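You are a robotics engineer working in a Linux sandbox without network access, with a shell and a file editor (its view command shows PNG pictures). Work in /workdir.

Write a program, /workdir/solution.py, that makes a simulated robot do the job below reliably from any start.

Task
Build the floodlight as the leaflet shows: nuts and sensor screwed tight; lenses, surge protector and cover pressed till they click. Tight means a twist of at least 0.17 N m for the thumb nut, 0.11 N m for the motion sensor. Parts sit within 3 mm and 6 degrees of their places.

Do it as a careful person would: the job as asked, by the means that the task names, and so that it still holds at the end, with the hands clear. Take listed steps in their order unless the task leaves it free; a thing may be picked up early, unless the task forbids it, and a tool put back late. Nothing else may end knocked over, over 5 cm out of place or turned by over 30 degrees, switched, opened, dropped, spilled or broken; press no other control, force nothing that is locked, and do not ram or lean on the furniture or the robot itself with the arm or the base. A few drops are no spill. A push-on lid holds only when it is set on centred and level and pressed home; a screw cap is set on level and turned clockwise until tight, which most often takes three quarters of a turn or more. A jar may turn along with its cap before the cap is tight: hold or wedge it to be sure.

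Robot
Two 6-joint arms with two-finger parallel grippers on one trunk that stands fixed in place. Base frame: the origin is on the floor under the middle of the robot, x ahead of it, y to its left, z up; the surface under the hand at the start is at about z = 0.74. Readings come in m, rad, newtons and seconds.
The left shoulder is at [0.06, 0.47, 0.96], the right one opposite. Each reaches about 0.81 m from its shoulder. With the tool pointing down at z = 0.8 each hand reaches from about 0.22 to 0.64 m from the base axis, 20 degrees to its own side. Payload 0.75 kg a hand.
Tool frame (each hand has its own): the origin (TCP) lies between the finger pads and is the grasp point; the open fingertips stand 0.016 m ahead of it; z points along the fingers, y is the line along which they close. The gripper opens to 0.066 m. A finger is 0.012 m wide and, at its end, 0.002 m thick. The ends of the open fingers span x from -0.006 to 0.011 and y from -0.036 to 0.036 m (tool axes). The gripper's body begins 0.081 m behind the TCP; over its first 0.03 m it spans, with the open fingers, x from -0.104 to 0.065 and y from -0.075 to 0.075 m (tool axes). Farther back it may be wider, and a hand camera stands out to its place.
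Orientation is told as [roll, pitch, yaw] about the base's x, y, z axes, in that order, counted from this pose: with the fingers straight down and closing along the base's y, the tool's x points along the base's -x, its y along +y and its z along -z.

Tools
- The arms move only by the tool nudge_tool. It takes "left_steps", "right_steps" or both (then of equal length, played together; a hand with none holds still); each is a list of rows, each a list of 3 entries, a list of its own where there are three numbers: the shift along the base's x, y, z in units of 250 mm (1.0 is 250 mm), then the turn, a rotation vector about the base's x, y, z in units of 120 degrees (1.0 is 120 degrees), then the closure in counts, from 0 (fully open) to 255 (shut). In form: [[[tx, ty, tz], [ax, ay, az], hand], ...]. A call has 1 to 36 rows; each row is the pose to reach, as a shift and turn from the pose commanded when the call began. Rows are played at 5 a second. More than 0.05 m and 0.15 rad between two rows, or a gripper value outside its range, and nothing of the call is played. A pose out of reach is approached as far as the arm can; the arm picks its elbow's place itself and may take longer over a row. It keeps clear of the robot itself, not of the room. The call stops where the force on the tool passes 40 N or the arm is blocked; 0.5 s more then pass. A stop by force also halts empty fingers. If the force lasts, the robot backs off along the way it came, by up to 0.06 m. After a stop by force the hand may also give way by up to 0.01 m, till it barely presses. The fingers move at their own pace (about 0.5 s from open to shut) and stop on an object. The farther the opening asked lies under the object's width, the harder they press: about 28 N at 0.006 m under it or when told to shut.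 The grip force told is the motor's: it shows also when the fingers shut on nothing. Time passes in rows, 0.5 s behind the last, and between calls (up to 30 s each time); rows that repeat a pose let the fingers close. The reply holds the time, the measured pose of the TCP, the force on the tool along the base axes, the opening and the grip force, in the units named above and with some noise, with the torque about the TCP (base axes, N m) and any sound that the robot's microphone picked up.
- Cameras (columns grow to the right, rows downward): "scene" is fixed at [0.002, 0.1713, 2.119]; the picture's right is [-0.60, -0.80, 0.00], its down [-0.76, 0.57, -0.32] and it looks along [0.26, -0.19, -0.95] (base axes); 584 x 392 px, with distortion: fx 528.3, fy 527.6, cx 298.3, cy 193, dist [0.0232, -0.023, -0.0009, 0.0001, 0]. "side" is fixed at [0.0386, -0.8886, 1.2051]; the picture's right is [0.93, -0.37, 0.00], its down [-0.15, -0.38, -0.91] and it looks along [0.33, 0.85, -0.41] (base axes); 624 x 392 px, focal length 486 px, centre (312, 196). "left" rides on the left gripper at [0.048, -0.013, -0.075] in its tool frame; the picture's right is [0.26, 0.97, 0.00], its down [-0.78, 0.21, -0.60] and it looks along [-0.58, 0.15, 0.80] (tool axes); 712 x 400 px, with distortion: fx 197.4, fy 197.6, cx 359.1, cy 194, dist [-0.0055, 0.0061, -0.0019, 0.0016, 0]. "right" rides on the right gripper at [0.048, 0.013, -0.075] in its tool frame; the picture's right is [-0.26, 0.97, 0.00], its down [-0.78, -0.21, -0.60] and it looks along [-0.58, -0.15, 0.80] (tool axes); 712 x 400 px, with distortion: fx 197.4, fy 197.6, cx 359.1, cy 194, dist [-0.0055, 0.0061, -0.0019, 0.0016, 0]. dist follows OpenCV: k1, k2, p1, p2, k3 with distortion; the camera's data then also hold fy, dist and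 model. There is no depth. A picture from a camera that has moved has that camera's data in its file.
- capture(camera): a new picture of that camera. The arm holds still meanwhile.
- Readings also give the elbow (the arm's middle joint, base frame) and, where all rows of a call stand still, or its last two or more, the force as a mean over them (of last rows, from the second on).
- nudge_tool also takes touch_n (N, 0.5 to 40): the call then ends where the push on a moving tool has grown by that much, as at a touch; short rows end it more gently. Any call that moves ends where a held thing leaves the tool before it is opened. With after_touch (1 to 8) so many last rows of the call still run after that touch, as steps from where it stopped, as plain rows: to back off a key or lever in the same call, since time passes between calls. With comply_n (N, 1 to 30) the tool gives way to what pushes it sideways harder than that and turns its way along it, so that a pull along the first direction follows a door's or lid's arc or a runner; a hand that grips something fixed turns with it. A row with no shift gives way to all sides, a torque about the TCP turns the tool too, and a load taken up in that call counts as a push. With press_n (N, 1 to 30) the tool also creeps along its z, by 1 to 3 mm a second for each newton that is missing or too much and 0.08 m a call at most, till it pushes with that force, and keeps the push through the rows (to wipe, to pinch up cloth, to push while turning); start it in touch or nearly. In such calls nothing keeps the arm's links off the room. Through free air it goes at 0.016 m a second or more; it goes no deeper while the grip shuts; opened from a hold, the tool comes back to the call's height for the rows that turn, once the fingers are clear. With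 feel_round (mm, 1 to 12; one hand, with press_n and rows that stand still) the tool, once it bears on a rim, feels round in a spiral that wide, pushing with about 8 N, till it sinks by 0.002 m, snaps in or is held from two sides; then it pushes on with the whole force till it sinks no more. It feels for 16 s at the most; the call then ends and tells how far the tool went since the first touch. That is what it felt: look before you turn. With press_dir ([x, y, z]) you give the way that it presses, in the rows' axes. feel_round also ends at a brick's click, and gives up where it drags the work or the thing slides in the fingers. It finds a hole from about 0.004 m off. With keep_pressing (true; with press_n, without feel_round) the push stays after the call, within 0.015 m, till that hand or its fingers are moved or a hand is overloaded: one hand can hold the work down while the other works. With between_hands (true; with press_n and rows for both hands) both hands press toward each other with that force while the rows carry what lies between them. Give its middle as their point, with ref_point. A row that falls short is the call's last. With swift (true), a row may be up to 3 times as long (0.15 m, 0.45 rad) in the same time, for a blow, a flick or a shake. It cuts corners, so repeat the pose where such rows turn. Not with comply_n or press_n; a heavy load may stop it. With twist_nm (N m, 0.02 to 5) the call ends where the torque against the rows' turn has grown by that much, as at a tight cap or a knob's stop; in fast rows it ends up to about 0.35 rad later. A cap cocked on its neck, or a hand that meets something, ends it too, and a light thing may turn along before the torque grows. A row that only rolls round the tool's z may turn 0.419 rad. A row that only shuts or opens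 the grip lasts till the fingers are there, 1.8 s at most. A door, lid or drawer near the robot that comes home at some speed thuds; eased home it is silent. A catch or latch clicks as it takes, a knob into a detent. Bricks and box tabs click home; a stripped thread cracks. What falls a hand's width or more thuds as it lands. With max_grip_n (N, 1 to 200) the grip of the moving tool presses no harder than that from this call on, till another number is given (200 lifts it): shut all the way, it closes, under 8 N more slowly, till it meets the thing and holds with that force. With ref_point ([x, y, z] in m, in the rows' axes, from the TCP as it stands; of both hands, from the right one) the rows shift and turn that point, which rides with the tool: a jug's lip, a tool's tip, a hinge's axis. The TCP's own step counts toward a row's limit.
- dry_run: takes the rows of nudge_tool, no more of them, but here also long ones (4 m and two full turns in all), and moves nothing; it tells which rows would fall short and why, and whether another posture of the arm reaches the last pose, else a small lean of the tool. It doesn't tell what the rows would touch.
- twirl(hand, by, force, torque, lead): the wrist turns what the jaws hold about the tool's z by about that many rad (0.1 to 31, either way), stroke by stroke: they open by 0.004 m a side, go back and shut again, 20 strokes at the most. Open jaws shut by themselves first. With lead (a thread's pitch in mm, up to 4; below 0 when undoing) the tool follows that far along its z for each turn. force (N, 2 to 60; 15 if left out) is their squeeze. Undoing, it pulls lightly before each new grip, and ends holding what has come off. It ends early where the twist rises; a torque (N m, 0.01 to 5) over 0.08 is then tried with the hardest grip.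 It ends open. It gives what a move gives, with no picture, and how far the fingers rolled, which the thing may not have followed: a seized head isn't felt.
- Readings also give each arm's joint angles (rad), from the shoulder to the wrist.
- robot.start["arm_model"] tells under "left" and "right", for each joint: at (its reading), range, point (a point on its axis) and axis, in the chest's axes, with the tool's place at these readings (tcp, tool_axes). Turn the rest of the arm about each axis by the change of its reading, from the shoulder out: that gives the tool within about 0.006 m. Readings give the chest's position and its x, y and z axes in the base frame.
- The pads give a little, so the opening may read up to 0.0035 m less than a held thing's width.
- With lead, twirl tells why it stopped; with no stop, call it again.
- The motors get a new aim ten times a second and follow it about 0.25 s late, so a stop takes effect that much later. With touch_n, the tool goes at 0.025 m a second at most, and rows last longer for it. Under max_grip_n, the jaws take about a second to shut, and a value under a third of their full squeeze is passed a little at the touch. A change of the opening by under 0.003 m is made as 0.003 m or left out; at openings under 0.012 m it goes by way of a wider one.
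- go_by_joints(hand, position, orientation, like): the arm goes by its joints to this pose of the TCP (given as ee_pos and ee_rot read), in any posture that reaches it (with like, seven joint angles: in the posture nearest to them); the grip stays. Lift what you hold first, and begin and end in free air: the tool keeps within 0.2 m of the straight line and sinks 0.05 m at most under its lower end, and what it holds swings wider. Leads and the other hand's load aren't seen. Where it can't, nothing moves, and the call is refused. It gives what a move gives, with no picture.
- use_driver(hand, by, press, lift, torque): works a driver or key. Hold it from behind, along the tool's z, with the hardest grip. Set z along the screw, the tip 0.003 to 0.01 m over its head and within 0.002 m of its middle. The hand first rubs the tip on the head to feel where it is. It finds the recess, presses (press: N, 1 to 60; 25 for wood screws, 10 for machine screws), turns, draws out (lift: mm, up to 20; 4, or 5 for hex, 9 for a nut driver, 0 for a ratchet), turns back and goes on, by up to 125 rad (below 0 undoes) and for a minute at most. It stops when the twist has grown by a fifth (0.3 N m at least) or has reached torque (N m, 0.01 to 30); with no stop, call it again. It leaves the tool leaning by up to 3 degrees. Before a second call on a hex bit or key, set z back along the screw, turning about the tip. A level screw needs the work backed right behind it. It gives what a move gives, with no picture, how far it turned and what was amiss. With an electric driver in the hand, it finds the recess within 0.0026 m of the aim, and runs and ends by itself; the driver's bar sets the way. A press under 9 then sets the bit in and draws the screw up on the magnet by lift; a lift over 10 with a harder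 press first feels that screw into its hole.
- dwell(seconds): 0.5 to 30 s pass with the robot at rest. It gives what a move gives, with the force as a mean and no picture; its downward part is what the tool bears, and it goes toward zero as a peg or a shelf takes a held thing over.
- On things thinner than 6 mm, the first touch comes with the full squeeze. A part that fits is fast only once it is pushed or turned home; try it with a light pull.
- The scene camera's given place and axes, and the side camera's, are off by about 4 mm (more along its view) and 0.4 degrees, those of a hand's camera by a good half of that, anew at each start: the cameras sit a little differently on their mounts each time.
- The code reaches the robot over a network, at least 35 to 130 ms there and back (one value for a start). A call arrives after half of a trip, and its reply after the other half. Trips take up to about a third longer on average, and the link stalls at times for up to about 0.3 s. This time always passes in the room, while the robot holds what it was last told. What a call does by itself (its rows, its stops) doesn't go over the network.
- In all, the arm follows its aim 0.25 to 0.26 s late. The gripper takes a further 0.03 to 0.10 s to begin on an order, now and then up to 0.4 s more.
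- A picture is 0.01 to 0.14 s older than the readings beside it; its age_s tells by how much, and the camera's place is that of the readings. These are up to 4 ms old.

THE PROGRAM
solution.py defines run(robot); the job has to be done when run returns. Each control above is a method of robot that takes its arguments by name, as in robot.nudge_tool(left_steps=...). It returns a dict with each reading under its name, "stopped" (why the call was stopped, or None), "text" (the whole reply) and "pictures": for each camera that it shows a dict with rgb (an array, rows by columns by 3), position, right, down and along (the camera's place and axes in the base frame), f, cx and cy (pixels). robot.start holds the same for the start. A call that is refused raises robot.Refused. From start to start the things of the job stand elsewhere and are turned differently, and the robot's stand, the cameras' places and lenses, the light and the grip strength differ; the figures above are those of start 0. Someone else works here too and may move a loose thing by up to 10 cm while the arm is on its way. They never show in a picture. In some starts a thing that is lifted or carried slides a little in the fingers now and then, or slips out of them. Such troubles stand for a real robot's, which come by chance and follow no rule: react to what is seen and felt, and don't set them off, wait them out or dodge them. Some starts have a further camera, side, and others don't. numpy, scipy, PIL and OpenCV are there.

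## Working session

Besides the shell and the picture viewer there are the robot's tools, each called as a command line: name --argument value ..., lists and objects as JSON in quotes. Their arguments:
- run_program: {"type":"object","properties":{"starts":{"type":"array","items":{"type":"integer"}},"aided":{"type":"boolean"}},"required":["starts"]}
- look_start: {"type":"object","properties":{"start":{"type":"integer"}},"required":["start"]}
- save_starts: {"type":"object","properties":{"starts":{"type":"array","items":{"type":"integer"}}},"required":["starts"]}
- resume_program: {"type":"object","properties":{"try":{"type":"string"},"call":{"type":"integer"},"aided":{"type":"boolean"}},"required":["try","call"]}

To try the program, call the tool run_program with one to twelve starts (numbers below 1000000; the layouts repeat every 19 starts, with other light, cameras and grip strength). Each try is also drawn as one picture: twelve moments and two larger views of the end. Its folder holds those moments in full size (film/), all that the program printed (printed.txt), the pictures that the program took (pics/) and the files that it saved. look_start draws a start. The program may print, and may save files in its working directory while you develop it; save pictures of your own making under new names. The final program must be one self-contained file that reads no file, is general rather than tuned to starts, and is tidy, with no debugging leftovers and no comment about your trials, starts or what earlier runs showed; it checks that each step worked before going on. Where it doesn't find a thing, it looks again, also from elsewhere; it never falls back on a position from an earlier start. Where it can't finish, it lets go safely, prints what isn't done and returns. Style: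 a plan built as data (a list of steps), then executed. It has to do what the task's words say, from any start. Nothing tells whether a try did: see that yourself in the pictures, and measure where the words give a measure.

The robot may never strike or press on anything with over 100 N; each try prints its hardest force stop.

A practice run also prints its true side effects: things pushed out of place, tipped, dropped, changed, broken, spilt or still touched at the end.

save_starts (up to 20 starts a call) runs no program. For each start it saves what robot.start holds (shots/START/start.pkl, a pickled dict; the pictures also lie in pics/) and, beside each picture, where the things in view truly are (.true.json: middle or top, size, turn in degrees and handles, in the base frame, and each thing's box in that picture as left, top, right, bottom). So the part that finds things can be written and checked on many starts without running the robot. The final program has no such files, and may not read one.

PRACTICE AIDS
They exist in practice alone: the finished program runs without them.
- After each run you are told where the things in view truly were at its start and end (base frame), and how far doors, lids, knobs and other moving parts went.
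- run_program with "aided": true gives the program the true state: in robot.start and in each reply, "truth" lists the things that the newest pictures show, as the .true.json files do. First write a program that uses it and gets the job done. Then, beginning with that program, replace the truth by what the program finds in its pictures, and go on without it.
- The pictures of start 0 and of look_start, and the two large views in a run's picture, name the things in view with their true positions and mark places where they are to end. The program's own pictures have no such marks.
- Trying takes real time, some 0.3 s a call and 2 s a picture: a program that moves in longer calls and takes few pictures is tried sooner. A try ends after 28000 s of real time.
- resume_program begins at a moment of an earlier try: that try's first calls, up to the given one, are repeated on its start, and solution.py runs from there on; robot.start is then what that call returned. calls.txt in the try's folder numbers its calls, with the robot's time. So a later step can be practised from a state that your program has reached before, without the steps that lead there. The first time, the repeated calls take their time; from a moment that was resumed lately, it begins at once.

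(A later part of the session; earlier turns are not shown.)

```bash
cd /workdir && cat src/e_plan.py src/f_chart.py dev/hooks.py dev/drop.py
```

```text
# -------------------------------------------------------------------------------------------- plan

@dataclass(eq=False)
class Kind:
    """A kind of part; the fingers close across its width."""
    name: str
    looks: list         # the shapes as which it may show, each with its bulk first
    size: tuple         # width, length, height
    tips: float         # how far over its underside the fingertips hold it
    turns: int          # how many turns about its upright axis leave it the same
    rest: float = 0.0   # how far over the table it waits
    traits: tuple = ()  # for a small part, the range of each of the traits that Chart.traits tells

    def mismatch(self, traits):
        return np.linalg.norm((traits - np.clip(traits, *np.transpose(self.traits))) / TRAIT_UNITS)

    def underside(self, step):
        """Points all over its underside."""
        xs, ys = (np.linspace(-side / 2, side / 2, 2 + int(side / step)) for side in self.size[:2])
        return np.array(list(itertools.product(xs, ys, [0.0])))

    def skin(self):
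        """Points on its edges."""
        return np.vstack([points for solid in self.looks[0] for points, _ in solid.curves(np.full(3, 1e3), 5)])

    def span(self, frame):
        """The heights of its lowest and its highest point."""
        heights = carry(frame, self.skin)[:, 2]
        return heights.min(), heights.max()

    def middle(self, frame):
        return carry(frame, self.size[2] / 2 * UP)

    def tipped(self, frame, tilt, way):
        """Its pose in the same place when it is tipped from upright about a level axis that points that way."""
        turn = level(0, 0, 0, heading(frame)) @ pose(turn=tilt * np.array([np.cos(way), np.sin(way), 0]))
        x, y, _ = self.middle(frame) - self.middle(turn)
        return level(x, y, self.span(frame)[0] - self.span(turn)[0]) @ turn

    def stances(self, frame, tilts, ways):
        """Its poses in the same place when it is tipped by these degrees in so many ways."""
        return [self.tipped(frame, tilt * DEG, 2 * np.pi * n / ways)
                for tilt in tilts for n in range(ways if tilt % 180 else 1)]

    def twins(self, frame):
        """All poses in which it is the same as in that one."""
        return frame @ np.array([level(0, 0, 0, 2 * np.pi * n / self.turns) for n in range(self.turns)])

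    def doubt(self, x, y, z, roll, pitch, yaw):
        return spread(x, y, z, roll, pitch, yaw if self.turns < ROUND else 0.01)

    def gap(self, first, second):
        """How far its underside has to go, at the most, from one pose to another."""
        return np.linalg.norm(carry(first, self.underside(500)) - carry(second, self.underside(500)), axis=1).max()

    def levelled(self, frame):
        """That pose without the tilts that are too slight to be told from a picture."""
        up = unit(frame[2, :3] * (np.abs(frame[2, :3]) > np.minimum(6 / np.array(self.size), 0.3)))
        top = self.middle(frame) + frame[:3, :3] @ up * (np.abs(up) @ self.size) / 2
        axis = np.cross(frame[:3, :3] @ up, UP)
        return pose(top, unit(axis) * np.arcsin(np.linalg.norm(axis))) @ pose(-top) @ frame


ROUND = 24
TRAIT_UNITS = np.array([0.06, 0.06, 15, 1.5, 0.04])
BOARD = Kind("diode board", BOARD_LOOKS, (44, 200, 3), -4.0, 2, rest=16)
PLATE = Kind("lens plate", PLATE_LOOKS, (40, 200, 6), 0.0, 2, rest=16)
NUT = Kind("thumb nut", NUT_LOOKS, (24.5, 24.5, 13), 4.0, ROUND,
           traits=((0, 0.6), (0.1, 1.3), (50, 99), (14, 25), (0, 0.2)))
LENS = Kind("lens", LENS_LOOKS, (24, 24, 18), 9.7, ROUND,
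            traits=((0.97, 1.1), (0.06, 0.22), (62, 99), (22.5, 24.8), (0, 0.06)))
SURGE = Kind("surge protector", SURGE_LOOKS, (24, 24, 24), 12.0, 4,
             traits=((0.6, 1.3), (-1.5, -0.15), (35, 99), (0, 30), (0, 1)))
DRIVER = Kind("lamp driver", DRIVER_LOOKS, (36, 70, 22), 11.0, 2)
COVER = Kind("gear cover", COVER_LOOKS, (48, 121, 30), 14.0, 2)
SENSOR = Kind("motion sensor", SENSOR_LOOKS, (32, 32, 29), 4.5, ROUND,
              traits=((0.95, 1.1), (0.05, 0.26), (15, 50), (26, 31), (0, 0.1)))
MAT = Kind("body on its mat", [MAT_SHAPE + BODY_SHAPE], (200, 320, 3), 0, 1)
BODY = Kind("body", [BODY_SHAPE], (150, 270, 23), 0, 1)
RACK = Kind("rack", [RACK_SHAPE], (165, 140, 16), 0, 2)
LEAFLET = Kind("leaflet", [LEAFLET_SHAPE], (600, 430, 120), 0, 1)


@dataclass(eq=False)
class Step:
    """One part to be put on the body."""
    kind: Kind
    seat: tuple         # where its underside ends, in the body's frame
    entry: float        # the height at which it meets what guides it
    left: float         # how near its seat it is once it is guided
    fastening: str      # "lay", "press" or "screw"
    lean: float         # how far the hand may lean at the seat
    torque: float = 0   # the twist, in newton metres, at which it is tight
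    turns: float = 0    # how many turns its thread runs freely


PLAN = [
    Step(BOARD, (ROW_X, 0, PAD_Z), STUD_Z, 7, "lay", 23 * DEG),
    Step(PLATE, (ROW_X, 0, PAD_Z + 3), STUD_Z, 7, "lay", 23 * DEG),
    *[Step(NUT, (ROW_X, y, PAD_Z + 9), STUD_Z, 8.1, "screw", 5 * DEG, 0.17, 6) for y in (-STUD_Y, STUD_Y)],
    *[Step(LENS, (ROW_X, n * LENS_PITCH, PAD_Z + 3), PAD_Z + 9, 3.3, "press", 17 * DEG) for n in range(-2, 3)],
    Step(SURGE, (38, 6, FLOOR_Z), POCKET_Z, 3.5, "press", 17 * DEG),
    Step(DRIVER, (38, 68, FLOOR_Z), POCKET_Z, 2.9, "lay", 23 * DEG),
    Step(COVER, (38, 48.5, FLOOR_Z), FLOOR_Z + 24, 8.5, "press", 17 * DEG),
    Step(SENSOR, (38, -72, BOSS_Z), BOSS_Z + 9.5, 8.5, "screw", 9 * DEG, 0.11, 3),
]


@dataclass(eq=False)
class Thing:
    """A part where it was last seen."""
    kind: Kind
    pose: np.ndarray

    def among(self, things):
        """How many of these things are of its kind and in its place."""
        return sum(other.kind is self.kind and apart(other.pose, self.pose) < 18 for other in things)

    def distance(self, points):
        """How far these points are from it."""
        local, size = carry(inverse(self.pose), points), np.array(self.kind.size)
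        radius = size[0] / 2 * (self.kind.turns == ROUND)
        aside = np.linalg.norm(np.maximum(np.abs(local[..., :2]) - size[:2] / 2 + radius, 0), axis=-1) - radius
        return np.max([aside, local[..., 2] - size[2], -local[..., 2] - self.kind.rest], 0)


# ------------------------------------------------------------------------------------------ search

CELL = 2.0


def grid_points(centre, half):
    """A level grid at about the height of the parts' tops."""
    xs, ys = (middle + CELL * np.arange(-int(way / CELL), int(way / CELL) + 1) for middle, way in zip(centre, half))
    return np.stack(np.broadcast_arrays(xs[:, None], ys, TABLE + 16), -1)


def blurred(image, width):
    return cv2.GaussianBlur(image.astype(np.float32), (0, 0), width / CELL)


def warmth(rgb):
    return np.log(rgb[..., 0] / rgb[..., 2])


def marks(rgb):
    """How much greyer, brighter and yellower than the wood each colour is, from 0 to 1."""
    warmer = warmth(rgb) - warmth(WOOD)
    return np.clip(np.dstack([-5 * warmer - 0.6, rgb.mean(2) / 90 - 1.25, 4 * warmer - 0.6]), 0, 1).astype(np.float32)


class Chart:
    """A picture laid flat on the table and evened out by the colour of its wood."""

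    def __init__(self, view, centre=(470, 0), half=(290, 600)):
        self.view, self.centre, self.points = view, centre, grid_points(centre, half)
        pixels = view.project(self.points)
        rgb = sample(view.rgb, pixels) + 1
        tint = np.log(rgb[..., :2] / rgb[..., 1:])
        brown = view.shows(pixels) & (warmth(rgb) > 0.16) & ((0 < tint) & (tint < 0.5)).all(-1)
        usual = np.median(tint[brown], 0) if brown.any() else 0
        wood = blurred(brown & (np.abs(tint - usual) < 0.1).all(-1), 3) > 0.8
        weights = np.dstack([wood] * 3) + 1e-5
        self.rgb = rgb * WOOD * blurred(weights, 40) / blurred(rgb * weights, 40)
        self.rgb[~view.shows(pixels)] = WOOD
        self.blank(view.foreground)

    def render(self, scene, points):
        eye = self.view.pose[:3, 3]
        depth, colour = cast(scene, eye, unit(points - eye).reshape(-1, 3))
        return depth.reshape(points.shape[:2]), colour.reshape(points.shape)

    def blank(self, scene):
        """Paints out what is already known."""
        self.rgb[blurred(np.isfinite(self.render(scene, self.points)[0]), 3) > 0.1] = WOOD

    def blank_mat(self):
        self.rgb[blurred(self.rgb[..., 1] > 1.1 * self.rgb[..., ::2].max(2), 3) > 0.12] = WOOD

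    def blank_unchanged(self, earlier):
        change = np.linalg.norm(blurred(np.log((self.rgb + 30) / (earlier.rgb + 30)), 1.5) @ CHANNELS.T, axis=-1)
        self.rgb[blurred(change > np.maximum(0.08, 0.3 * cv2.dilate(change, np.ones((7, 7)))), 3) < 0.55] = WOOD

    def match(self, kind):
        """The score and the level pose with which a large thing suits the chart best; its holes count most."""
        found, picture, height = [], cv2.pyrDown(marks(self.rgb)), TABLE + kind.rest
        for yaw in np.linspace(0, 2 * np.pi / kind.turns, (24 + kind.size[1] // 5) // kind.turns, endpoint=False):
            frame = level(*self.centre, height, yaw)
            half = np.round((np.abs(frame[:2, :2]) @ kind.size[:2] / 2 + 14) / (2 * CELL)) * 2 * CELL
            template = marks(self.render([(kind.looks[0], frame)], grid_points(self.centre, half)[::2, ::2])[1])
            nearness = blurred(template.max(2), 4)
            window = np.float32((nearness > 0.06) + 6 * (nearness > 0.45) * (template.max(2) == 0))
            template = blurred(template, 1)
            common = sum(cv2.filter2D(picture[..., n], -1, template[..., n]) for n in range(3))
            scores = 2 * common / (cv2.filter2D((picture ** 2).sum(2), -1, window) + (template ** 2).sum())
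            x, y, _ = self.points[::2, ::2].reshape(-1, 3)[scores.argmax()]
            found.append((scores.max(), level(x, y, height, yaw)))
        return max(found, key=lambda match: match[0])

    def spots(self):
        """The places of all small things that stand out, each with its traits."""
        odd = marks(self.rgb).max(2)
        scores = blurred(odd, 7) - blurred(odd, 16)
        peaks = (scores == cv2.dilate(scores, np.ones((17, 17)))) & (scores > 0.27)
        return [(point, self.traits(point)) for point in self.points[peaks]]

    def traits(self, point):
        """A spot's middle against its rim, its coldest tint, its darkest shade, its width and its squareness."""
        offsets = (self.points - point) @ (1, 1j, 0)
        rgb, offsets = self.rgb[np.abs(offsets) < 22], offsets[np.abs(offsets) < 22]
        light, radius = rgb.mean(1), np.abs(offsets)
        rim = np.median(light[(radius > 6) & (radius < 10)])
        bright = np.clip(2 * (light - WOOD.mean()) / max(rim - WOOD.mean(), 20) - 0.5, 1e-6, 1) * (radius < 18)
        offsets = offsets - np.average(offsets, weights=bright)
        return np.array([light[radius < 4.5].min() / rim, np.percentile(warmth(rgb[radius < 18]), 5),
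                         np.percentile(light, 4), 2 * CELL * np.sqrt(bright.sum() / np.pi),
                         abs(bright @ offsets ** 4) / (bright @ np.abs(offsets) ** 4)])

    def leaflet(self):
        """The pose of the leaflet's foot, with x pointing away from the robot."""
        bright = self.rgb.mean(2) > 150
        labels = cv2.connectedComponents(bright.astype(np.uint8))[1]
        sheet = bright & (labels == np.bincount(labels[bright], minlength=1).argmax())
        columns = np.flatnonzero(sheet.any(0))
        if len(columns) * CELL < 280:
            return None
        foot = self.points[sheet.argmax(0)[columns], columns]
        slope = np.median(foot[40:, 0] - foot[:-40, 0]) / (40 * CELL)
        offsets = foot[:, 0] - slope * foot[:, 1]
        return level(*foot[np.abs(offsets - np.median(offsets)) < 5, :2].mean(0), TABLE, -np.arctan(slope))




# ---- DEV HOOKS
import pickle, traceback, time as _time
np.set_printoptions(suppress=True, linewidth=200, precision=2)
LOG=[]; TXT=[]; CUR={'calls':0,'truth':[],'clock':0}
def say(*a): TXT.append('%4d %6.1f '%(CUR['calls'],CUR['clock'])+' '.join(('%.2f'%x if isinstance(x,float) else str(x)) for x in a))
SIX=np.array([1,1,1,57.3,57.3,57.3])
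class Spy:
    def __init__(s,robot): s.r=robot; s.start=robot.start; s.Refused=robot.Refused
    def __getattr__(s,name):
        def call(**kw):
            o=getattr(s.r,name)(**kw); CUR['calls']+=1; CUR['clock']=o.get('clock',CUR['clock']); CUR['truth']=o.get('truth',CUR['truth'])
            LOG.append(dict(kind='call',name=name,kw=kw,n=CUR['calls'],o=dict(o,pictures={k:dict(v) for k,v in o['pictures'].items()})))
            extra=[l for l in o['text'].split('\n') if not l.startswith(('clock','left_','right_','chest','left joints','right joints'))]
            if name!='capture':
                n=kw.get('hand') or ('left' if 'left_steps' in kw else 'right'); CUR['F']=np.array(o.get(n+'_mean force',o[n+'_contact_force'])); CUR['T']=o[n+'_torque']; CUR['grip']=o[n+'_grip_force']
                extra=[l for l in extra if not l.startswith('stops so far')]
                if extra: say('  TEXT',name,extra)
            return o
        return call
def true_pose(t): return CUR.get('shift',np.eye(4))@level(t['centre'][0]*1000,t['centre'][1]*1000,t['foot_top_z'][0]*1000,(t['yaw']+90)*DEG)
def true_of(kind,near):
    c=[t for t in CUR['truth'] if t['name'].endswith(kind.name)]
    if not c: return None
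    t=min(c,key=lambda t:apart(true_pose(t),near)); return np.r_[true_pose(t)[:3,3]-near[:3,3] if t['tilt']<3 else (*true_pose(t)[:2,3],t['centre'][2]*1000)-kind.middle(near),t['tilt'],t['yaw']].round(1)
def wrap(cls,name,after=None,before=None):
    if not hasattr(cls,name): return
    f=getattr(cls,name)
    def g(self,*a,**k):
        if before: before(self,*a,**k)
        r=f(self,*a,**k)
        if after: after(self,r,*a,**k)
        return r
    setattr(cls,name,g)
KINDS_=[BOARD,PLATE,NUT,LENS,SURGE,DRIVER,COVER,SENSOR]
def _name(shape): return next(('%s/%d'%(k.name.split()[-1],i) for k in KINDS_ for i,v in enumerate(k.looks) if v is shape),'body')
def _fit(v,r,shape,frame,cov,scene=(),**k):
    j=CUR['job']
    if any(f.name=='sight_stance' for f in traceback.extract_stack()): return
    say('  fit',_name(r.shape),float(r.score),(twist(inverse(frame)@r.pose)*SIX).round(1))
    LOG.append(dict(kind='fit',n=CUR['calls'],why=[f.name for f in traceback.extract_stack()[-7:]],shape=_name(r.shape),frame=frame,cov=cov,pose=r.pose,score=r.score,cam=v.pose,done=[ALL.index(s) for s in j.table.done],scene=[(_name(s),p) for s,p in scene],tool=j.arm and j.arm.tool,opening=j.arm and j.arm.opening,body=j.table.body and j.table.body.pose,mat=j.table.mat and j.table.mat.pose))
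ALL=list(PLAN)
wrap(View,'fit',lambda v,r,shape,*a,**k: CUR['job'].arm is None and _fit(v,r,shape,*a,**k))
wrap(View,'find',lambda v,r,looks,g,scene=(),**k: _fit(v,r,None,*g[0],scene))
def _play(a,r,commands,*x,**k): LOG.append(dict(kind='play',n=CUR['calls'],arm=a.name,cmd=commands,q=a.joints.copy(),tool=a.tool))
wrap(Arm,'play',_play)
def _mj(a,r,*g,**k): say('    mv',a.name[0],a.tool[:3,3].round(),'miss',(difference(a.tool,g[-1])*SIX).round(1),'e',((a.joints-a.command)*1000).round().astype(int))
wrap(Arm,'move',_mj)
def _steer(a,r,goal,point,*x,**k):
    j=CUR['job']; say('    st',k.get('force',''),(-r*[1,1,1,57]).round(1),'e',((a.joints-a.command)*1000).round().astype(int),'F',CUR['F'].round().astype(int),*(['z %.1f'%(j.part()[2,3]-TABLE),'true',true_of(j.held.kind,j.part())] if j.held else []))
wrap(Arm,'steer',_steer)
wrap(Arm,'open',lambda a,r,*x,**k: say('    open',x,a.opening,CUR['grip']))
wrap(Job,'calibrate',lambda j,r,a: say('CAL',a.name,a.errors[:6]/DEG,a.errors[6:9],a.mount[:3,:3]@a.errors[9:12],np.sqrt(np.diag(a.covariance))[6:12]))
wrap(Job,'sight_loose',lambda j,r,t,*a,**k: say('  found %.2f'%r.score,r.pose[:3,3].round(1),'slant %.0f'%(slant(r.pose)/DEG),'true',true_of(t.kind,r.pose)))
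wrap(Job,'sight_part',lambda j,r,v,*a: say('  held',j.held.pose[:3,3].round(1),'part',(twist(inverse(j.table.body.pose)@j.part())*SIX).round(1),'true',true_of(j.held.kind,j.part())))
wrap(Job,'visit',None,lambda j,t,a,*x: say(' PICK',t.kind.name,t.pose[:3,3].round(),'tilt %.0f'%(slant(t.pose)/DEG),a.arm.name,'lean %.0f'%(slant(a.frame@a.hold@FINGERS_DOWN)/DEG),'yaw',heading(a.frame)/DEG+90,'cost',a.cost))
wrap(Job,'put_down',None,lambda j,f,*a: say(' PUT',f[:3,3].round(),'tilt %.0f'%(slant(f)/DEG)))
def _state(j): return dict(shift=CUR.get('shift',np.eye(4)),body=j.table.body.pose,mat=j.table.mat.pose,rack=j.table.rack.pose,leaflet=j.table.leaflet and j.table.leaflet.pose,done=[PLAN.index(s) for s in j.table.done],arm=j.arm and j.arms.index(j.arm),arms=[{k:(v.copy() if hasattr(v,'copy') else v) for k,v in vars(a).items() if k !='robot'} for a in j.arms])
def true_body():
    t=[t for t in CUR['truth'] if t['name']=='floodlight body']
    return t and (np.round(np.array(t[0]['centre'])*1000),t[0]['yaw'],t[0]['tilt'])
def _spin(a,r,angle):
    j=CUR['job']; say('    turn',float(angle),float(j.turned),'g',CUR['grip'],'w %.1f'%a.opening,'tq',float(r),'e',((a.joints-a.command)*1000).round().astype(int),'at',carry(inverse(j.seat)@a.tool,(0,0,16)).round(1),true_of(j.step.kind,j.seat))
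wrap(Arm,'spin',_spin)
def _survey(j,r,kind):
    _loc(j)
    bad=[(t.kind.name,t.pose[:2,3].round()) for t in j.table.loose if CUR['truth'] and (true_of(t.kind,t.pose) is None or np.linalg.norm(true_of(t.kind,t.pose)[:2])>25)]
    say(' SURVEY',len(j.table.loose),'of',len(PLAN)-len(j.table.done),'BAD' if bad else '',bad,'body',(twist(j.table.body.pose)*SIX)[[0,1,5]].round(1),true_body())
wrap(Job,'survey',_survey)
def _loc(j):
    t=[t for t in j.robot.start.get('truth',[]) if t['name']=='floodlight body']
    if 'shift' not in CUR and t: CUR['shift']=level(*j.table.body.pose[:3,3])@inverse(level(*(np.array(t[0]['centre'][:2])*1000-(0,9)),TABLE))
wrap(Arm,'lower',lambda a,r,*x: say('  LEFT',float(r)))
def _step0(j,s): say('STEP',PLAN.index(s),s.kind.name); LOG.append(dict(kind='state',n=CUR['calls'],step=PLAN.index(s),state=_state(j)))
wrap(Job,'carry_out',lambda j,r,s: say('DONE',s.kind.name,'true',true_of(s.kind,j.table.body.pose@level(*s.seat))),_step0)
wrap(Job,'__init__',None,lambda j,r: CUR.update(job=j))
wrap(Trouble,'__init__',None,lambda t,*a: say('TROUBLE',*a))
_run=run
def _resume(robot):
    S=pickle.loads(RESUME); init=Arm.__init__; saved=iter(S['arms'])
    Arm.__init__=lambda a,robot,name: vars(a).update(next(saved),robot=robot)
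    j=Job(robot); Arm.__init__=init
    j.arm=None if S['arm'] is None else j.arms[S['arm']]; j.table.body=Thing(BODY,S['body']); j.table.mat=Thing(MAT,S['mat']); j.table.leaflet=Thing(LEAFLET,S['leaflet']); j.table.rack=Thing(RACK,S['rack']); j.table.done=[PLAN[i] for i in S['done']]
    j.table.assembly+=[b.moved(*s.seat) for s in j.table.done for b in s.kind.looks[0]]; CUR['shift']=S['shift']
    for s in PLAN[len(j.table.done):]:
        if not j.carry_out(s): break
    j.finish()
def run(robot):
    LOG.clear(); TXT.clear(); CUR.clear(); CUR.update(calls=0,truth=[],clock=0); del PLAN[UNTIL:]
    if ONLY and len(PLAN)==13: PLAN[:]=[PLAN[i] for i in ONLY]
    LOG.append(dict(kind='start',o=dict(robot.start,pictures={k:dict(v) for k,v in robot.start['pictures'].items()})))
    try: (_resume if RESUME else _run)(Spy(robot))
    except Exception: say(traceback.format_exc()); print(traceback.format_exc()[-600:])
    finally:
        pickle.dump(LOG,open('log.pkl','wb')); open('log.txt','w').write('\n'.join(TXT)+'\n'); print('calls',CUR['calls'],'clock',CUR['clock'])

# ---- recovery test: the harness itself opens the fingers once in each step's first carry
ATTEMPTS=6
_get=Spy.__getattr__
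def _getattr(s,name):
    call=_get(s,name)
    def faulty(**kw):
        if name!='nudge_tool' or not CUR.pop('arm_drop',0): return call(**kw)
        key=[k for k in kw if k.endswith('_steps')][0]; rows=kw[key]; j=CUR['job']
        k=int(CUR['rng'].integers(1,len(rows))); c=int(255*(1-(j.arm.opening+7)/FULL_OPENING))
        rows=rows[:k]+[[r[0],r[1],c] for r in (rows+rows[-1:]*3)[k:k+3]]
        call(**{key:rows}); o=call(**{key:[[[0,0,0],[0,0,0],255]]*2}); say('DROP at row',k,'of',len(kw[key]))
        CUR['dropped']=True
        return dict(o,stopped='dropped it')
    return faulty
Spy.__getattr__=_getattr
def _bring(j,frame):
    CUR.setdefault('rng',np.random.default_rng(int(abs(j.arms[0].zero[0])*1e6)))
    if j.step not in CUR.setdefault('had',[]): CUR['had'].append(j.step); CUR['arm_drop']=1
wrap(Job,'bring',None,_bring)
def _landed(j,r):
    if CUR.pop('dropped',0):
        old=CUR.get('places',[]); c=[t for t in CUR['truth'] if t['name'].endswith(j.step.kind.name)]
        t=max(c,key=lambda t:min([np.linalg.norm(np.array(t['centre'])-p) for p in old]+[9]),default=None)
        CUR['land']=t and (carry(inverse(j.table.body.pose),true_pose(t)[:3,3]).round().astype(int).tolist(),t['tilt']); say('LANDED',CUR['land'])
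    elif j.step: CUR['places']=[np.array(t['centre']) for t in CUR['truth'] if t['name'].endswith(j.step.kind.name)]
wrap(Job,'overview',_landed)
_print=print
def print(*a):
    if not str(a[0]).startswith('Trouble'): _print(*a)
_carry=Job.carry_out
def _carry_out(j,step):
    n=len(TXT); CUR['land']=None; ok=_carry(j,step); tr=sum('TROUBLE' in t for t in TXT[n:])
    say('RESULT',ALL.index(step),step.kind.name.split()[-1],CUR['land'],'ok' if ok else 'FAILED',tr)
    if not ok:
        _print('FAILED',step.kind.name,CUR['land']); j.persist(j.let_go)
        j.table.done.append(step)
    return ok or step.kind not in (BOARD,PLATE)
Job.carry_out=_carry_out
```

```bash
cd /workdir && sed -n 1,345p src/g_job.py
```

```text
# ------------------------------------------------------------------------------------------- table

class Table:
    """What is known of the things on the table."""

    def __init__(self):
        self.body = self.mat = self.leaflet = self.rack = None
        self.loose = []         # the parts that wait
        self.known = []         # the same, as of the look before
        self.mistakes = []      # the parts that weren't where they seemed to be
        self.done = []          # the steps that have worked
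        self.assembly = list(BODY_SHAPE)

    def missing(self):
        """The kinds of the parts that are neither built in nor found."""
        kinds = [step.kind for step in PLAN if step not in self.done]
        for thing in self.loose:
            kinds.remove(thing.kind)
        return kinds

    def seat(self, step):
        return self.body.pose @ level(*step.seat)

    def built(self):
        return [Thing(step.kind, self.seat(step)) for step in self.done]

    def build_in(self, step, shape):
        self.assembly += [solid.moved(*step.seat) for solid in shape]
        self.done.append(step)

    def obstacles(self, thing):
        return [other for other in (self.body, self.rack, *self.built(), *self.loose) if other not in (thing, None)]

    def scene(self):
        rack = [(RACK_SHAPE, self.rack.pose)] if self.rack else []
        return [(MAT_SHAPE, self.mat.pose), (self.assembly, self.body.pose), *rack]

    def heights(self, thing, points):
        """How high all but that thing reaches under or over these points."""
        scene = self.scene() + [(other.kind.looks[0], other.pose) for other in self.loose if other is not thing]
        eye = points.reshape(-1, 3).mean(0) + 1e5 * UP
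        rays = unit(points - eye).reshape(-1, 3)
        return np.maximum(eye[2] + rays[:, 2] * cast(scene, eye, rays)[0], TABLE).reshape(points.shape[:-1])

    def bears(self, thing, frame):
        """Whether a part at that pose would neither float nor be sunk into the table."""
        points = carry(frame, thing.kind.skin)
        return (points[:, 2] - self.heights(thing, points)).min() < 9 and points[:, 2].min() > TABLE - 9

    def lift(self, thing, tool, opening):
        """How far a hand at a part has to be raised to clear what lies under it; its body needs a margin."""
        points = hand_points(tool, opening)
        margins = np.maximum(np.linalg.norm(points - tool[..., None, :3, 3], axis=-1) - 40, 0) / 5
        return (self.heights(thing, points) + margins - points[..., 2]).max(-1)

    def find_fixtures(self, chart):
        """Finds the leaflet and the body at first, and the body again if it has been moved."""
        foot = None if self.leaflet else chart.leaflet()
        if foot is not None:
            self.leaflet = Thing(LEAFLET, foot)
        doubt = spread(4, 4, 0.1, 0.01, 0.01, 3)
        if self.body and chart.view.fit(self.assembly, self.body.pose, doubt / 9).score > 0.4:
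            return
        chart.blank([(LEAFLET_SHAPE, self.leaflet.pose)] if self.leaflet else [])
        kind = replace(BODY, looks=[self.assembly]) if self.body else MAT
        if self.body:
            chart.blank_mat()
        fit = chart.view.fit(kind.looks[0], chart.match(kind)[1], doubt)
        if fit.score > 0.4:
            self.body = Thing(BODY, level(*fit.pose[:2, 3], TABLE, heading(fit.pose)))
            self.mat = self.mat or Thing(MAT, self.body.pose)

    def find_parts(self, chart, least_score, most_mismatch, earlier=None):
        """Adds the missing parts that show on the open table, or wherever an earlier chart differs."""
        if not (self.body and self.missing()):
            return
        if earlier:
            chart.blank_unchanged(earlier)
        else:
            chart.blank([(self.assembly, self.body.pose)])
            chart.blank_mat()
        chart.blank([(thing.kind.looks[0], thing.pose) for thing in (self.leaflet, *self.loose) if thing])
        things = self.large_parts(chart, least_score)
        racked = [thing.pose for thing in things if thing.kind.rest]
        if racked and not self.rack:
            self.rack = Thing(RACK, level(*np.mean(racked, 0)[:2, 3], TABLE, heading(racked[0])))
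        spots = [spot for spot in chart.spots() if earlier or not self.rack or self.rack.distance(spot[0]) > 4]
        things += self.small_parts(spots, most_mismatch)
        self.loose += [Thing(thing.kind, self.resting(thing, chart.view.pose[:3, 3])) for thing in things]

    def large_parts(self, chart, least_score):
        things = []
        for kind in sorted((kind for kind in self.missing() if not kind.traits), key=lambda kind: -kind.size[1]):
            score, frame = chart.match(kind)
            if Thing(kind, frame).among(self.mistakes) > 2:
                chart.blank([(kind.looks[0], frame)])
                score, frame = chart.match(kind)
            if score > least_score:
                things.append(Thing(kind, frame))
                chart.blank([(kind.looks[0], frame)])
        return things

    def small_parts(self, spots, most_mismatch):
        """Shares out the spots among the missing parts. A spot stays what it was, unless that proved a mistake."""
        def cost(kind, point, traits):
            thing = Thing(kind, pose(point))
            mismatch = 0 if thing.among(self.known) else kind.mismatch(traits)
            return min(1, mismatch / most_mismatch + 0.34 * thing.among(self.mistakes))

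        kinds = [kind for kind in self.missing() if kind.traits]
        costs = np.reshape([cost(kind, *spot) for kind in kinds for spot in spots], (len(kinds), len(spots)))
        return [Thing(kinds[row], level(*spots[column][0][:2], TABLE))
                for row, column in zip(*linear_sum_assignment(costs)) if costs[row, column] < 1]

    def resting(self, thing, eye):
        """The pose, along the line of sight, in which a part rests on what lies under it."""
        frame, sight = thing.pose, eye - thing.pose[:3, 3]
        share, slope = (0.4, 0) if thing.kind.traits else (0.9, 0.35)
        offsets = share * thing.kind.underside(4) @ frame[:3, :3].T
        for _ in range(2):
            x, y, _ = thing.pose[:3, 3] + sight * (frame[2, 3] - thing.pose[2, 3]) / sight[2]
            z, along_x, along_y = linprog([1, 0, 0], -np.c_[np.ones(len(offsets)), offsets[:, :2]],
                                          -self.heights(thing, offsets + (x, y, TABLE)),
                                          bounds=[(TABLE, None), (-slope, slope), (-slope, slope)]).x
            frame = pose((x, y, z), (along_y, -along_x, 0)) @ level(0, 0, 0, heading(thing.pose))
        return frame

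    def leaflet_distance(self, points):
        """How far these points keep off the leaflet, which leans back."""
        x, y, z = np.moveaxis(carry(inverse(self.leaflet.pose if self.leaflet else level(2000, 0, 0)), points), -1, 0)
        return np.maximum(0.45 * z - 0.89 * x, np.abs(y) - LEAFLET.size[1] / 2)

    def free_spots(self, thing, arms):
        """Clear places for a part that these arms are likely to reach, the best first."""
        kind = thing.kind
        yaws = (0,) if kind.turns == ROUND else np.arange(4) * np.pi / 2 / kind.turns
        spots = [level(x, y, TABLE, yaw) for x in range(240, 560, 12) for y in range(-420, 421, 12) for yaw in yaws]
        points = np.array([carry(spot, kind.underside(25)) for spot in spots])
        room = np.min([other.distance(points) for other in self.obstacles(thing)]
                      + [4 * self.mat.distance(points), self.leaflet_distance(points), points[..., 0] - 190], (0, 2))
        far = np.max([np.linalg.norm(points.mean(1)[:, :2] - arm.pivots[1, :2], axis=1) for arm in arms], 0)
        costs = np.maximum(far - 560, 0) + 4 * np.maximum(40 - room, 0) + np.maximum(275 - points[..., 0].mean(1), 0)
        chosen = []
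        for index in np.argsort(costs + np.abs(far - 430) / 10):
            if room[index] > 14 and len(chosen) < 10 and not any(near(spots[index], spot, 30, 0.3) for spot in chosen):
                chosen.append(spots[index])
        return chosen


# ------------------------------------------------------------------------------------------ grasps

LEANS = np.array([0, 4, -4, 8, -8, 12, -12, 16, -16, 22, -22, 30, -30]) * DEG
EASY_REACH = 570.0
GRASP_COST = 14
TUMBLED = 25 * DEG
PLATFORM_EDGE, PLATFORM_TOP = 178.0, 845.0


def grasp(kind, lean):
    """The tool's pose in the frame of the part that it holds."""
    tool = level(0, 0, 0, np.pi / 2) @ pose(turn=(0, lean, 0)) @ FINGERS_DOWN @ pose((0, 0, 4 - FINGER_REACH))
    return raised(tool, kind.tips - carry(tool, [(-2, 0, FINGER_REACH), (9, 0, FINGER_REACH)])[:, 2].min())


def makeshift_grasps(kind):
    """Grasps that only serve to move a part: off the middle of a thin one, from all round for any other."""
    if kind.rest:
        return [pose((0, shift, 0)) @ grasp(kind, lean) for shift in (-60, -30, 30, 60) for lean in LEANS[:9]]
    bulk, sides = kind.looks[0][0], (0,) if kind.turns > 2 else (0, np.pi / 2, -np.pi / 2)
    tips = pose((-3.5, 0, (bulk.high - bulk.low) / 4 - FINGER_REACH))
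    return [pose((bulk.high + bulk.low) / 2 * UP, (0, side, 0)) @ level(0, 0, 0, np.pi / 2) @ pose(turn=(0, lean, 0))
            @ tips for side in sides for lean in np.arange(7.5, 360, 15) * DEG]


def hand_points(tool, opening):
    """Points on the outside of the fingers and on the gripper's body."""
    fingers = [(x, opening / 2 + 3 + 0.37 * back, FINGER_REACH - back)
               for back in (0, 8, 16, 30, 50) for x in (-3 - back / 6, 3.5, 10 + back / 4)]
    housing = [(65, 18, -85), (57, 18, -81), (24, 75, -81), (-24, 75, -81), (26, 59, -55), (-26, 59, -55),
               (-60, 30, -95), (-104, 30, -100), (-104, 10, -100), (-104, 30, -140), (80, 40, -130), (80, 13, -130),
               (24, 75, -110), (-24, 75, -110)]
    points = np.array([(x, side * y, z, 1) for x, y, z in fingers + housing for side in (-1, 1)])
    return points @ tool[..., :3, :].swapaxes(-1, -2)


def platform_distance(points):
    """How far these points keep off the platform that the arms stand on."""
    return np.maximum(points[..., 0] - PLATFORM_EDGE, points[..., 2] - PLATFORM_TOP).min(-1)


@dataclass
class Approach:
    """A way for a hand to be at a part."""
    cost: float
    arm: Arm
    hold: np.ndarray    # the tool's pose in the part's frame
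    frame: np.ndarray   # the part's pose, turned to suit the hand


class Planner:
    """Chooses the arm and the grasp."""

    def __init__(self, table, arms):
        self.table, self.arms = table, arms
        self.variety = 0.0      # how much chance may add to a cost, so that a failed way isn't simply repeated
        self.random = np.random.default_rng(0)

    def costs(self, arm, thing, frame, tools, opening):
        """How awkward each of these poses of the tool is for a part at that pose."""
        foot = np.array([*thing.kind.middle(frame)[:2], thing.kind.span(frame)[0]])
        upright = arm.within_reach(raised(pose(foot) @ FINGERS_DOWN, 30))
        as_read = arm.forward(arm.solve(upright))[0] @ inverse(upright)
        points, stretch = hand_points(tools, opening), np.linalg.norm(arm.stretch(tools), axis=1)
        room = np.min([other.distance(points) for other in self.table.obstacles(thing) if other.distance(foot) > 3]
                      + [self.table.leaflet_distance(points) / 2 - 4], (0, 2))
        lift = np.maximum(self.table.lift(thing, tools, opening), 0)
        blind = (tools @ arm.mount)[:, 0, 3] < PLATFORM_EDGE + 8
        costs = (slant(tools @ FINGERS_DOWN) / (5 * DEG) + arm.roll(tools) ** 2 + 30 * blind
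                 + np.maximum(10 - room, 0) ** 2 / 5 + lift ** 2 / 2
                 + 2 * (stretch / WRIST_REACH) ** 6 + np.maximum(stretch - EASY_REACH, 0) / 3
                 + self.variety * self.random.random(len(tools)))
        clear = (platform_distance(points) > 4) & (platform_distance(carry(as_read, points)) > 7)
        return np.where(clear & (lift < 13), costs, np.inf)

    def approaches(self, arm, thing, frame, holds, gap=6):
        """For each hold, the best way for that arm to be at a part with its fingers that far off it."""
        frames = thing.kind.twins(frame)
        tools = frames @ np.array(holds)[:, None]
        usable, costs = arm.reaches(tools), np.full(tools.shape[:2], np.inf)
        if usable.any():
            costs[usable] = self.costs(arm, thing, frame, tools[usable], thing.kind.size[0] + 2 * gap)
        return [Approach(row.min(), arm, hold, frames[row.argmin()]) for hold, row in zip(holds, costs)]

    def route(self, thing, step, stops, makeshifts):
        """The cheapest way to the seat, with a new grasp at any of the stops.

        Gives its cost, the two approaches of its first leg, and whether that is also its last.
        """
        holds = [grasp(thing.kind, lean) for lean in LEANS] + makeshifts
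        places = [thing.pose, self.table.seat(step), *stops]
        ways = [[way for arm in self.arms
                 for way in self.approaches(arm, thing, place, holds, 3 if place is places[1] else 6)]
                for place in places]
        costs = np.array([[way.cost for way in row] for row in ways])
        plain = np.tile(np.arange(len(holds)) < len(LEANS), len(self.arms))
        costs[:, ~plain] += 2
        costs[1, ~plain] = np.inf
        costs[1] *= 3 if step.turns else 1
        costs[1, plain] += np.tile(60 * (np.abs(LEANS) > step.lean), len(self.arms))
        legs = (costs[:, None] + costs).min(2) + GRASP_COST
        totals, next_places = shortest_path(legs, indices=1, return_predecessors=True)
        place = max(next_places[0], 1)
        best = (costs[0] + costs[place]).argmin()
        return totals[0], ways[0][best], ways[place][best], place == 1

    def leg(self, thing, step, free):
        """The approaches for a part's next move, and whether it ends at the seat or on the table."""
        kind, (cost, *leg) = thing.kind, self.route(thing, step, [], [])
        if free and cost > 2 * GRASP_COST:
            tumbled = slant(thing.pose) > TUMBLED and not kind.rest
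            stops = [stance for spot in self.table.free_spots(thing, self.arms)
                     for stance in kind.stances(spot, (0, 90, 180) if tumbled else (0,), 4)]
            cost, *leg = self.route(thing, step, stops, makeshift_grasps(kind) if tumbled or kind.rest else [])
        if cost > 300:
            self.table.mistakes.append(thing)
            raise Trouble(f"no hand can take the {kind.name} to its seat")
        return leg

    def refuge(self, thing, origin):
        """A pose on the table at which a part that was taken like that can be left, else where it came from."""
        ways = [way for spot in self.table.free_spots(thing, [origin.arm])
                for way in self.approaches(origin.arm, thing, spot, [origin.hold]) if way.cost < 100]
        return min(ways, key=lambda way: way.cost + apart(way.frame, thing.pose) / 100, default=origin).frame


# --------------------------------------------------------------------------------------------- job

OVER_PARTS, OVER_BODY = TABLE + 45, TABLE + 74
FINGERTIPS = (0, 0, 12)
PROBES = [(0, 0), (0, 0), (1, 0), (0, 1), (-1, 0), (0, -1)]
PUSHES = (12, 18, 24)
ATTEMPTS = 12


class Job:
    """The skills that build the floodlight."""

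    def __init__(self, robot):
        self.robot = robot
        self.arms = [Arm(robot, "left"), Arm(robot, "right")]
        self.table = Table()
        self.planner = Planner(self.table, self.arms)
        self.arm = None         # the arm that is over the table
        self.held = None        # the part in its fingers, with its pose in the tool's frame
        self.step = None        # the step at hand
        self.before = None      # the fixed camera's view as that began
        self.origin = None      # how the hand has taken the part
        self.approach = None    # how it is to be at the seat, in the body's frame
        self.seat = None        # the seat's pose as last seen, turned to suit the hand
        self.arrived = False    # whether the part may have been left at its seat
        self.placed = False     # whether what guides it may have hold of it
        self.turned = 0.0       # how far it is screwed on
        self.upset = set()      # the kinds of which a part may have tumbled

    # looking about

    def use(self, arm):
        """Only one arm is over the table at a time."""
        if self.arm not in (arm, None):
            self.park(self.arm)
        self.arm = arm

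    def park(self, arm):
        side = np.sign(arm.pivots[1, 1])
        arm.travel(level(300, 600 * side, TABLE + 270, 0.4 * side) @ FINGERS_DOWN, TABLE + 170)

    def overview(self):
        self.use(None)
        view = View(self.robot.capture(camera="scene")["pictures"]["scene"])
        self.table.find_fixtures(Chart(view))
        return view

    def close_ups(self):
        """The table, piece by piece, as the hands see it."""
        for arm in self.arms:
            self.use(arm)
            side, arm.closure = np.sign(arm.pivots[1, 1]), 0
            for x, y in ((280, 400), (440, 400), (400, 150), (280, 120)):
                arm.travel(level(x, y * side, TABLE + 190) @ FINGERS_DOWN, TABLE + 170)
                yield Chart(arm.look(), (x + 60, y * side), (170, 200))

    def survey(self, kind):
        """Finds the loose parts, less and less strictly; gives one of that kind, a stray one first."""
        table, view = self.table, self.overview()
        table.known, table.loose = table.loose, []
        table.find_parts(Chart(view), 0.76, 2)
        plain = list(table.loose)
        if not (self.before and table.missing()):
            self.before = view
        elif self.arrived and kind in table.missing():
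            table.loose.append(Thing(kind, table.seat(self.step)))
        else:
            table.find_parts(Chart(view), 0.4, 40, Chart(self.before))
        table.find_parts(Chart(view), 0.7, 7)
        charts = itertools.chain(map(Chart, [view]), self.close_ups())
```

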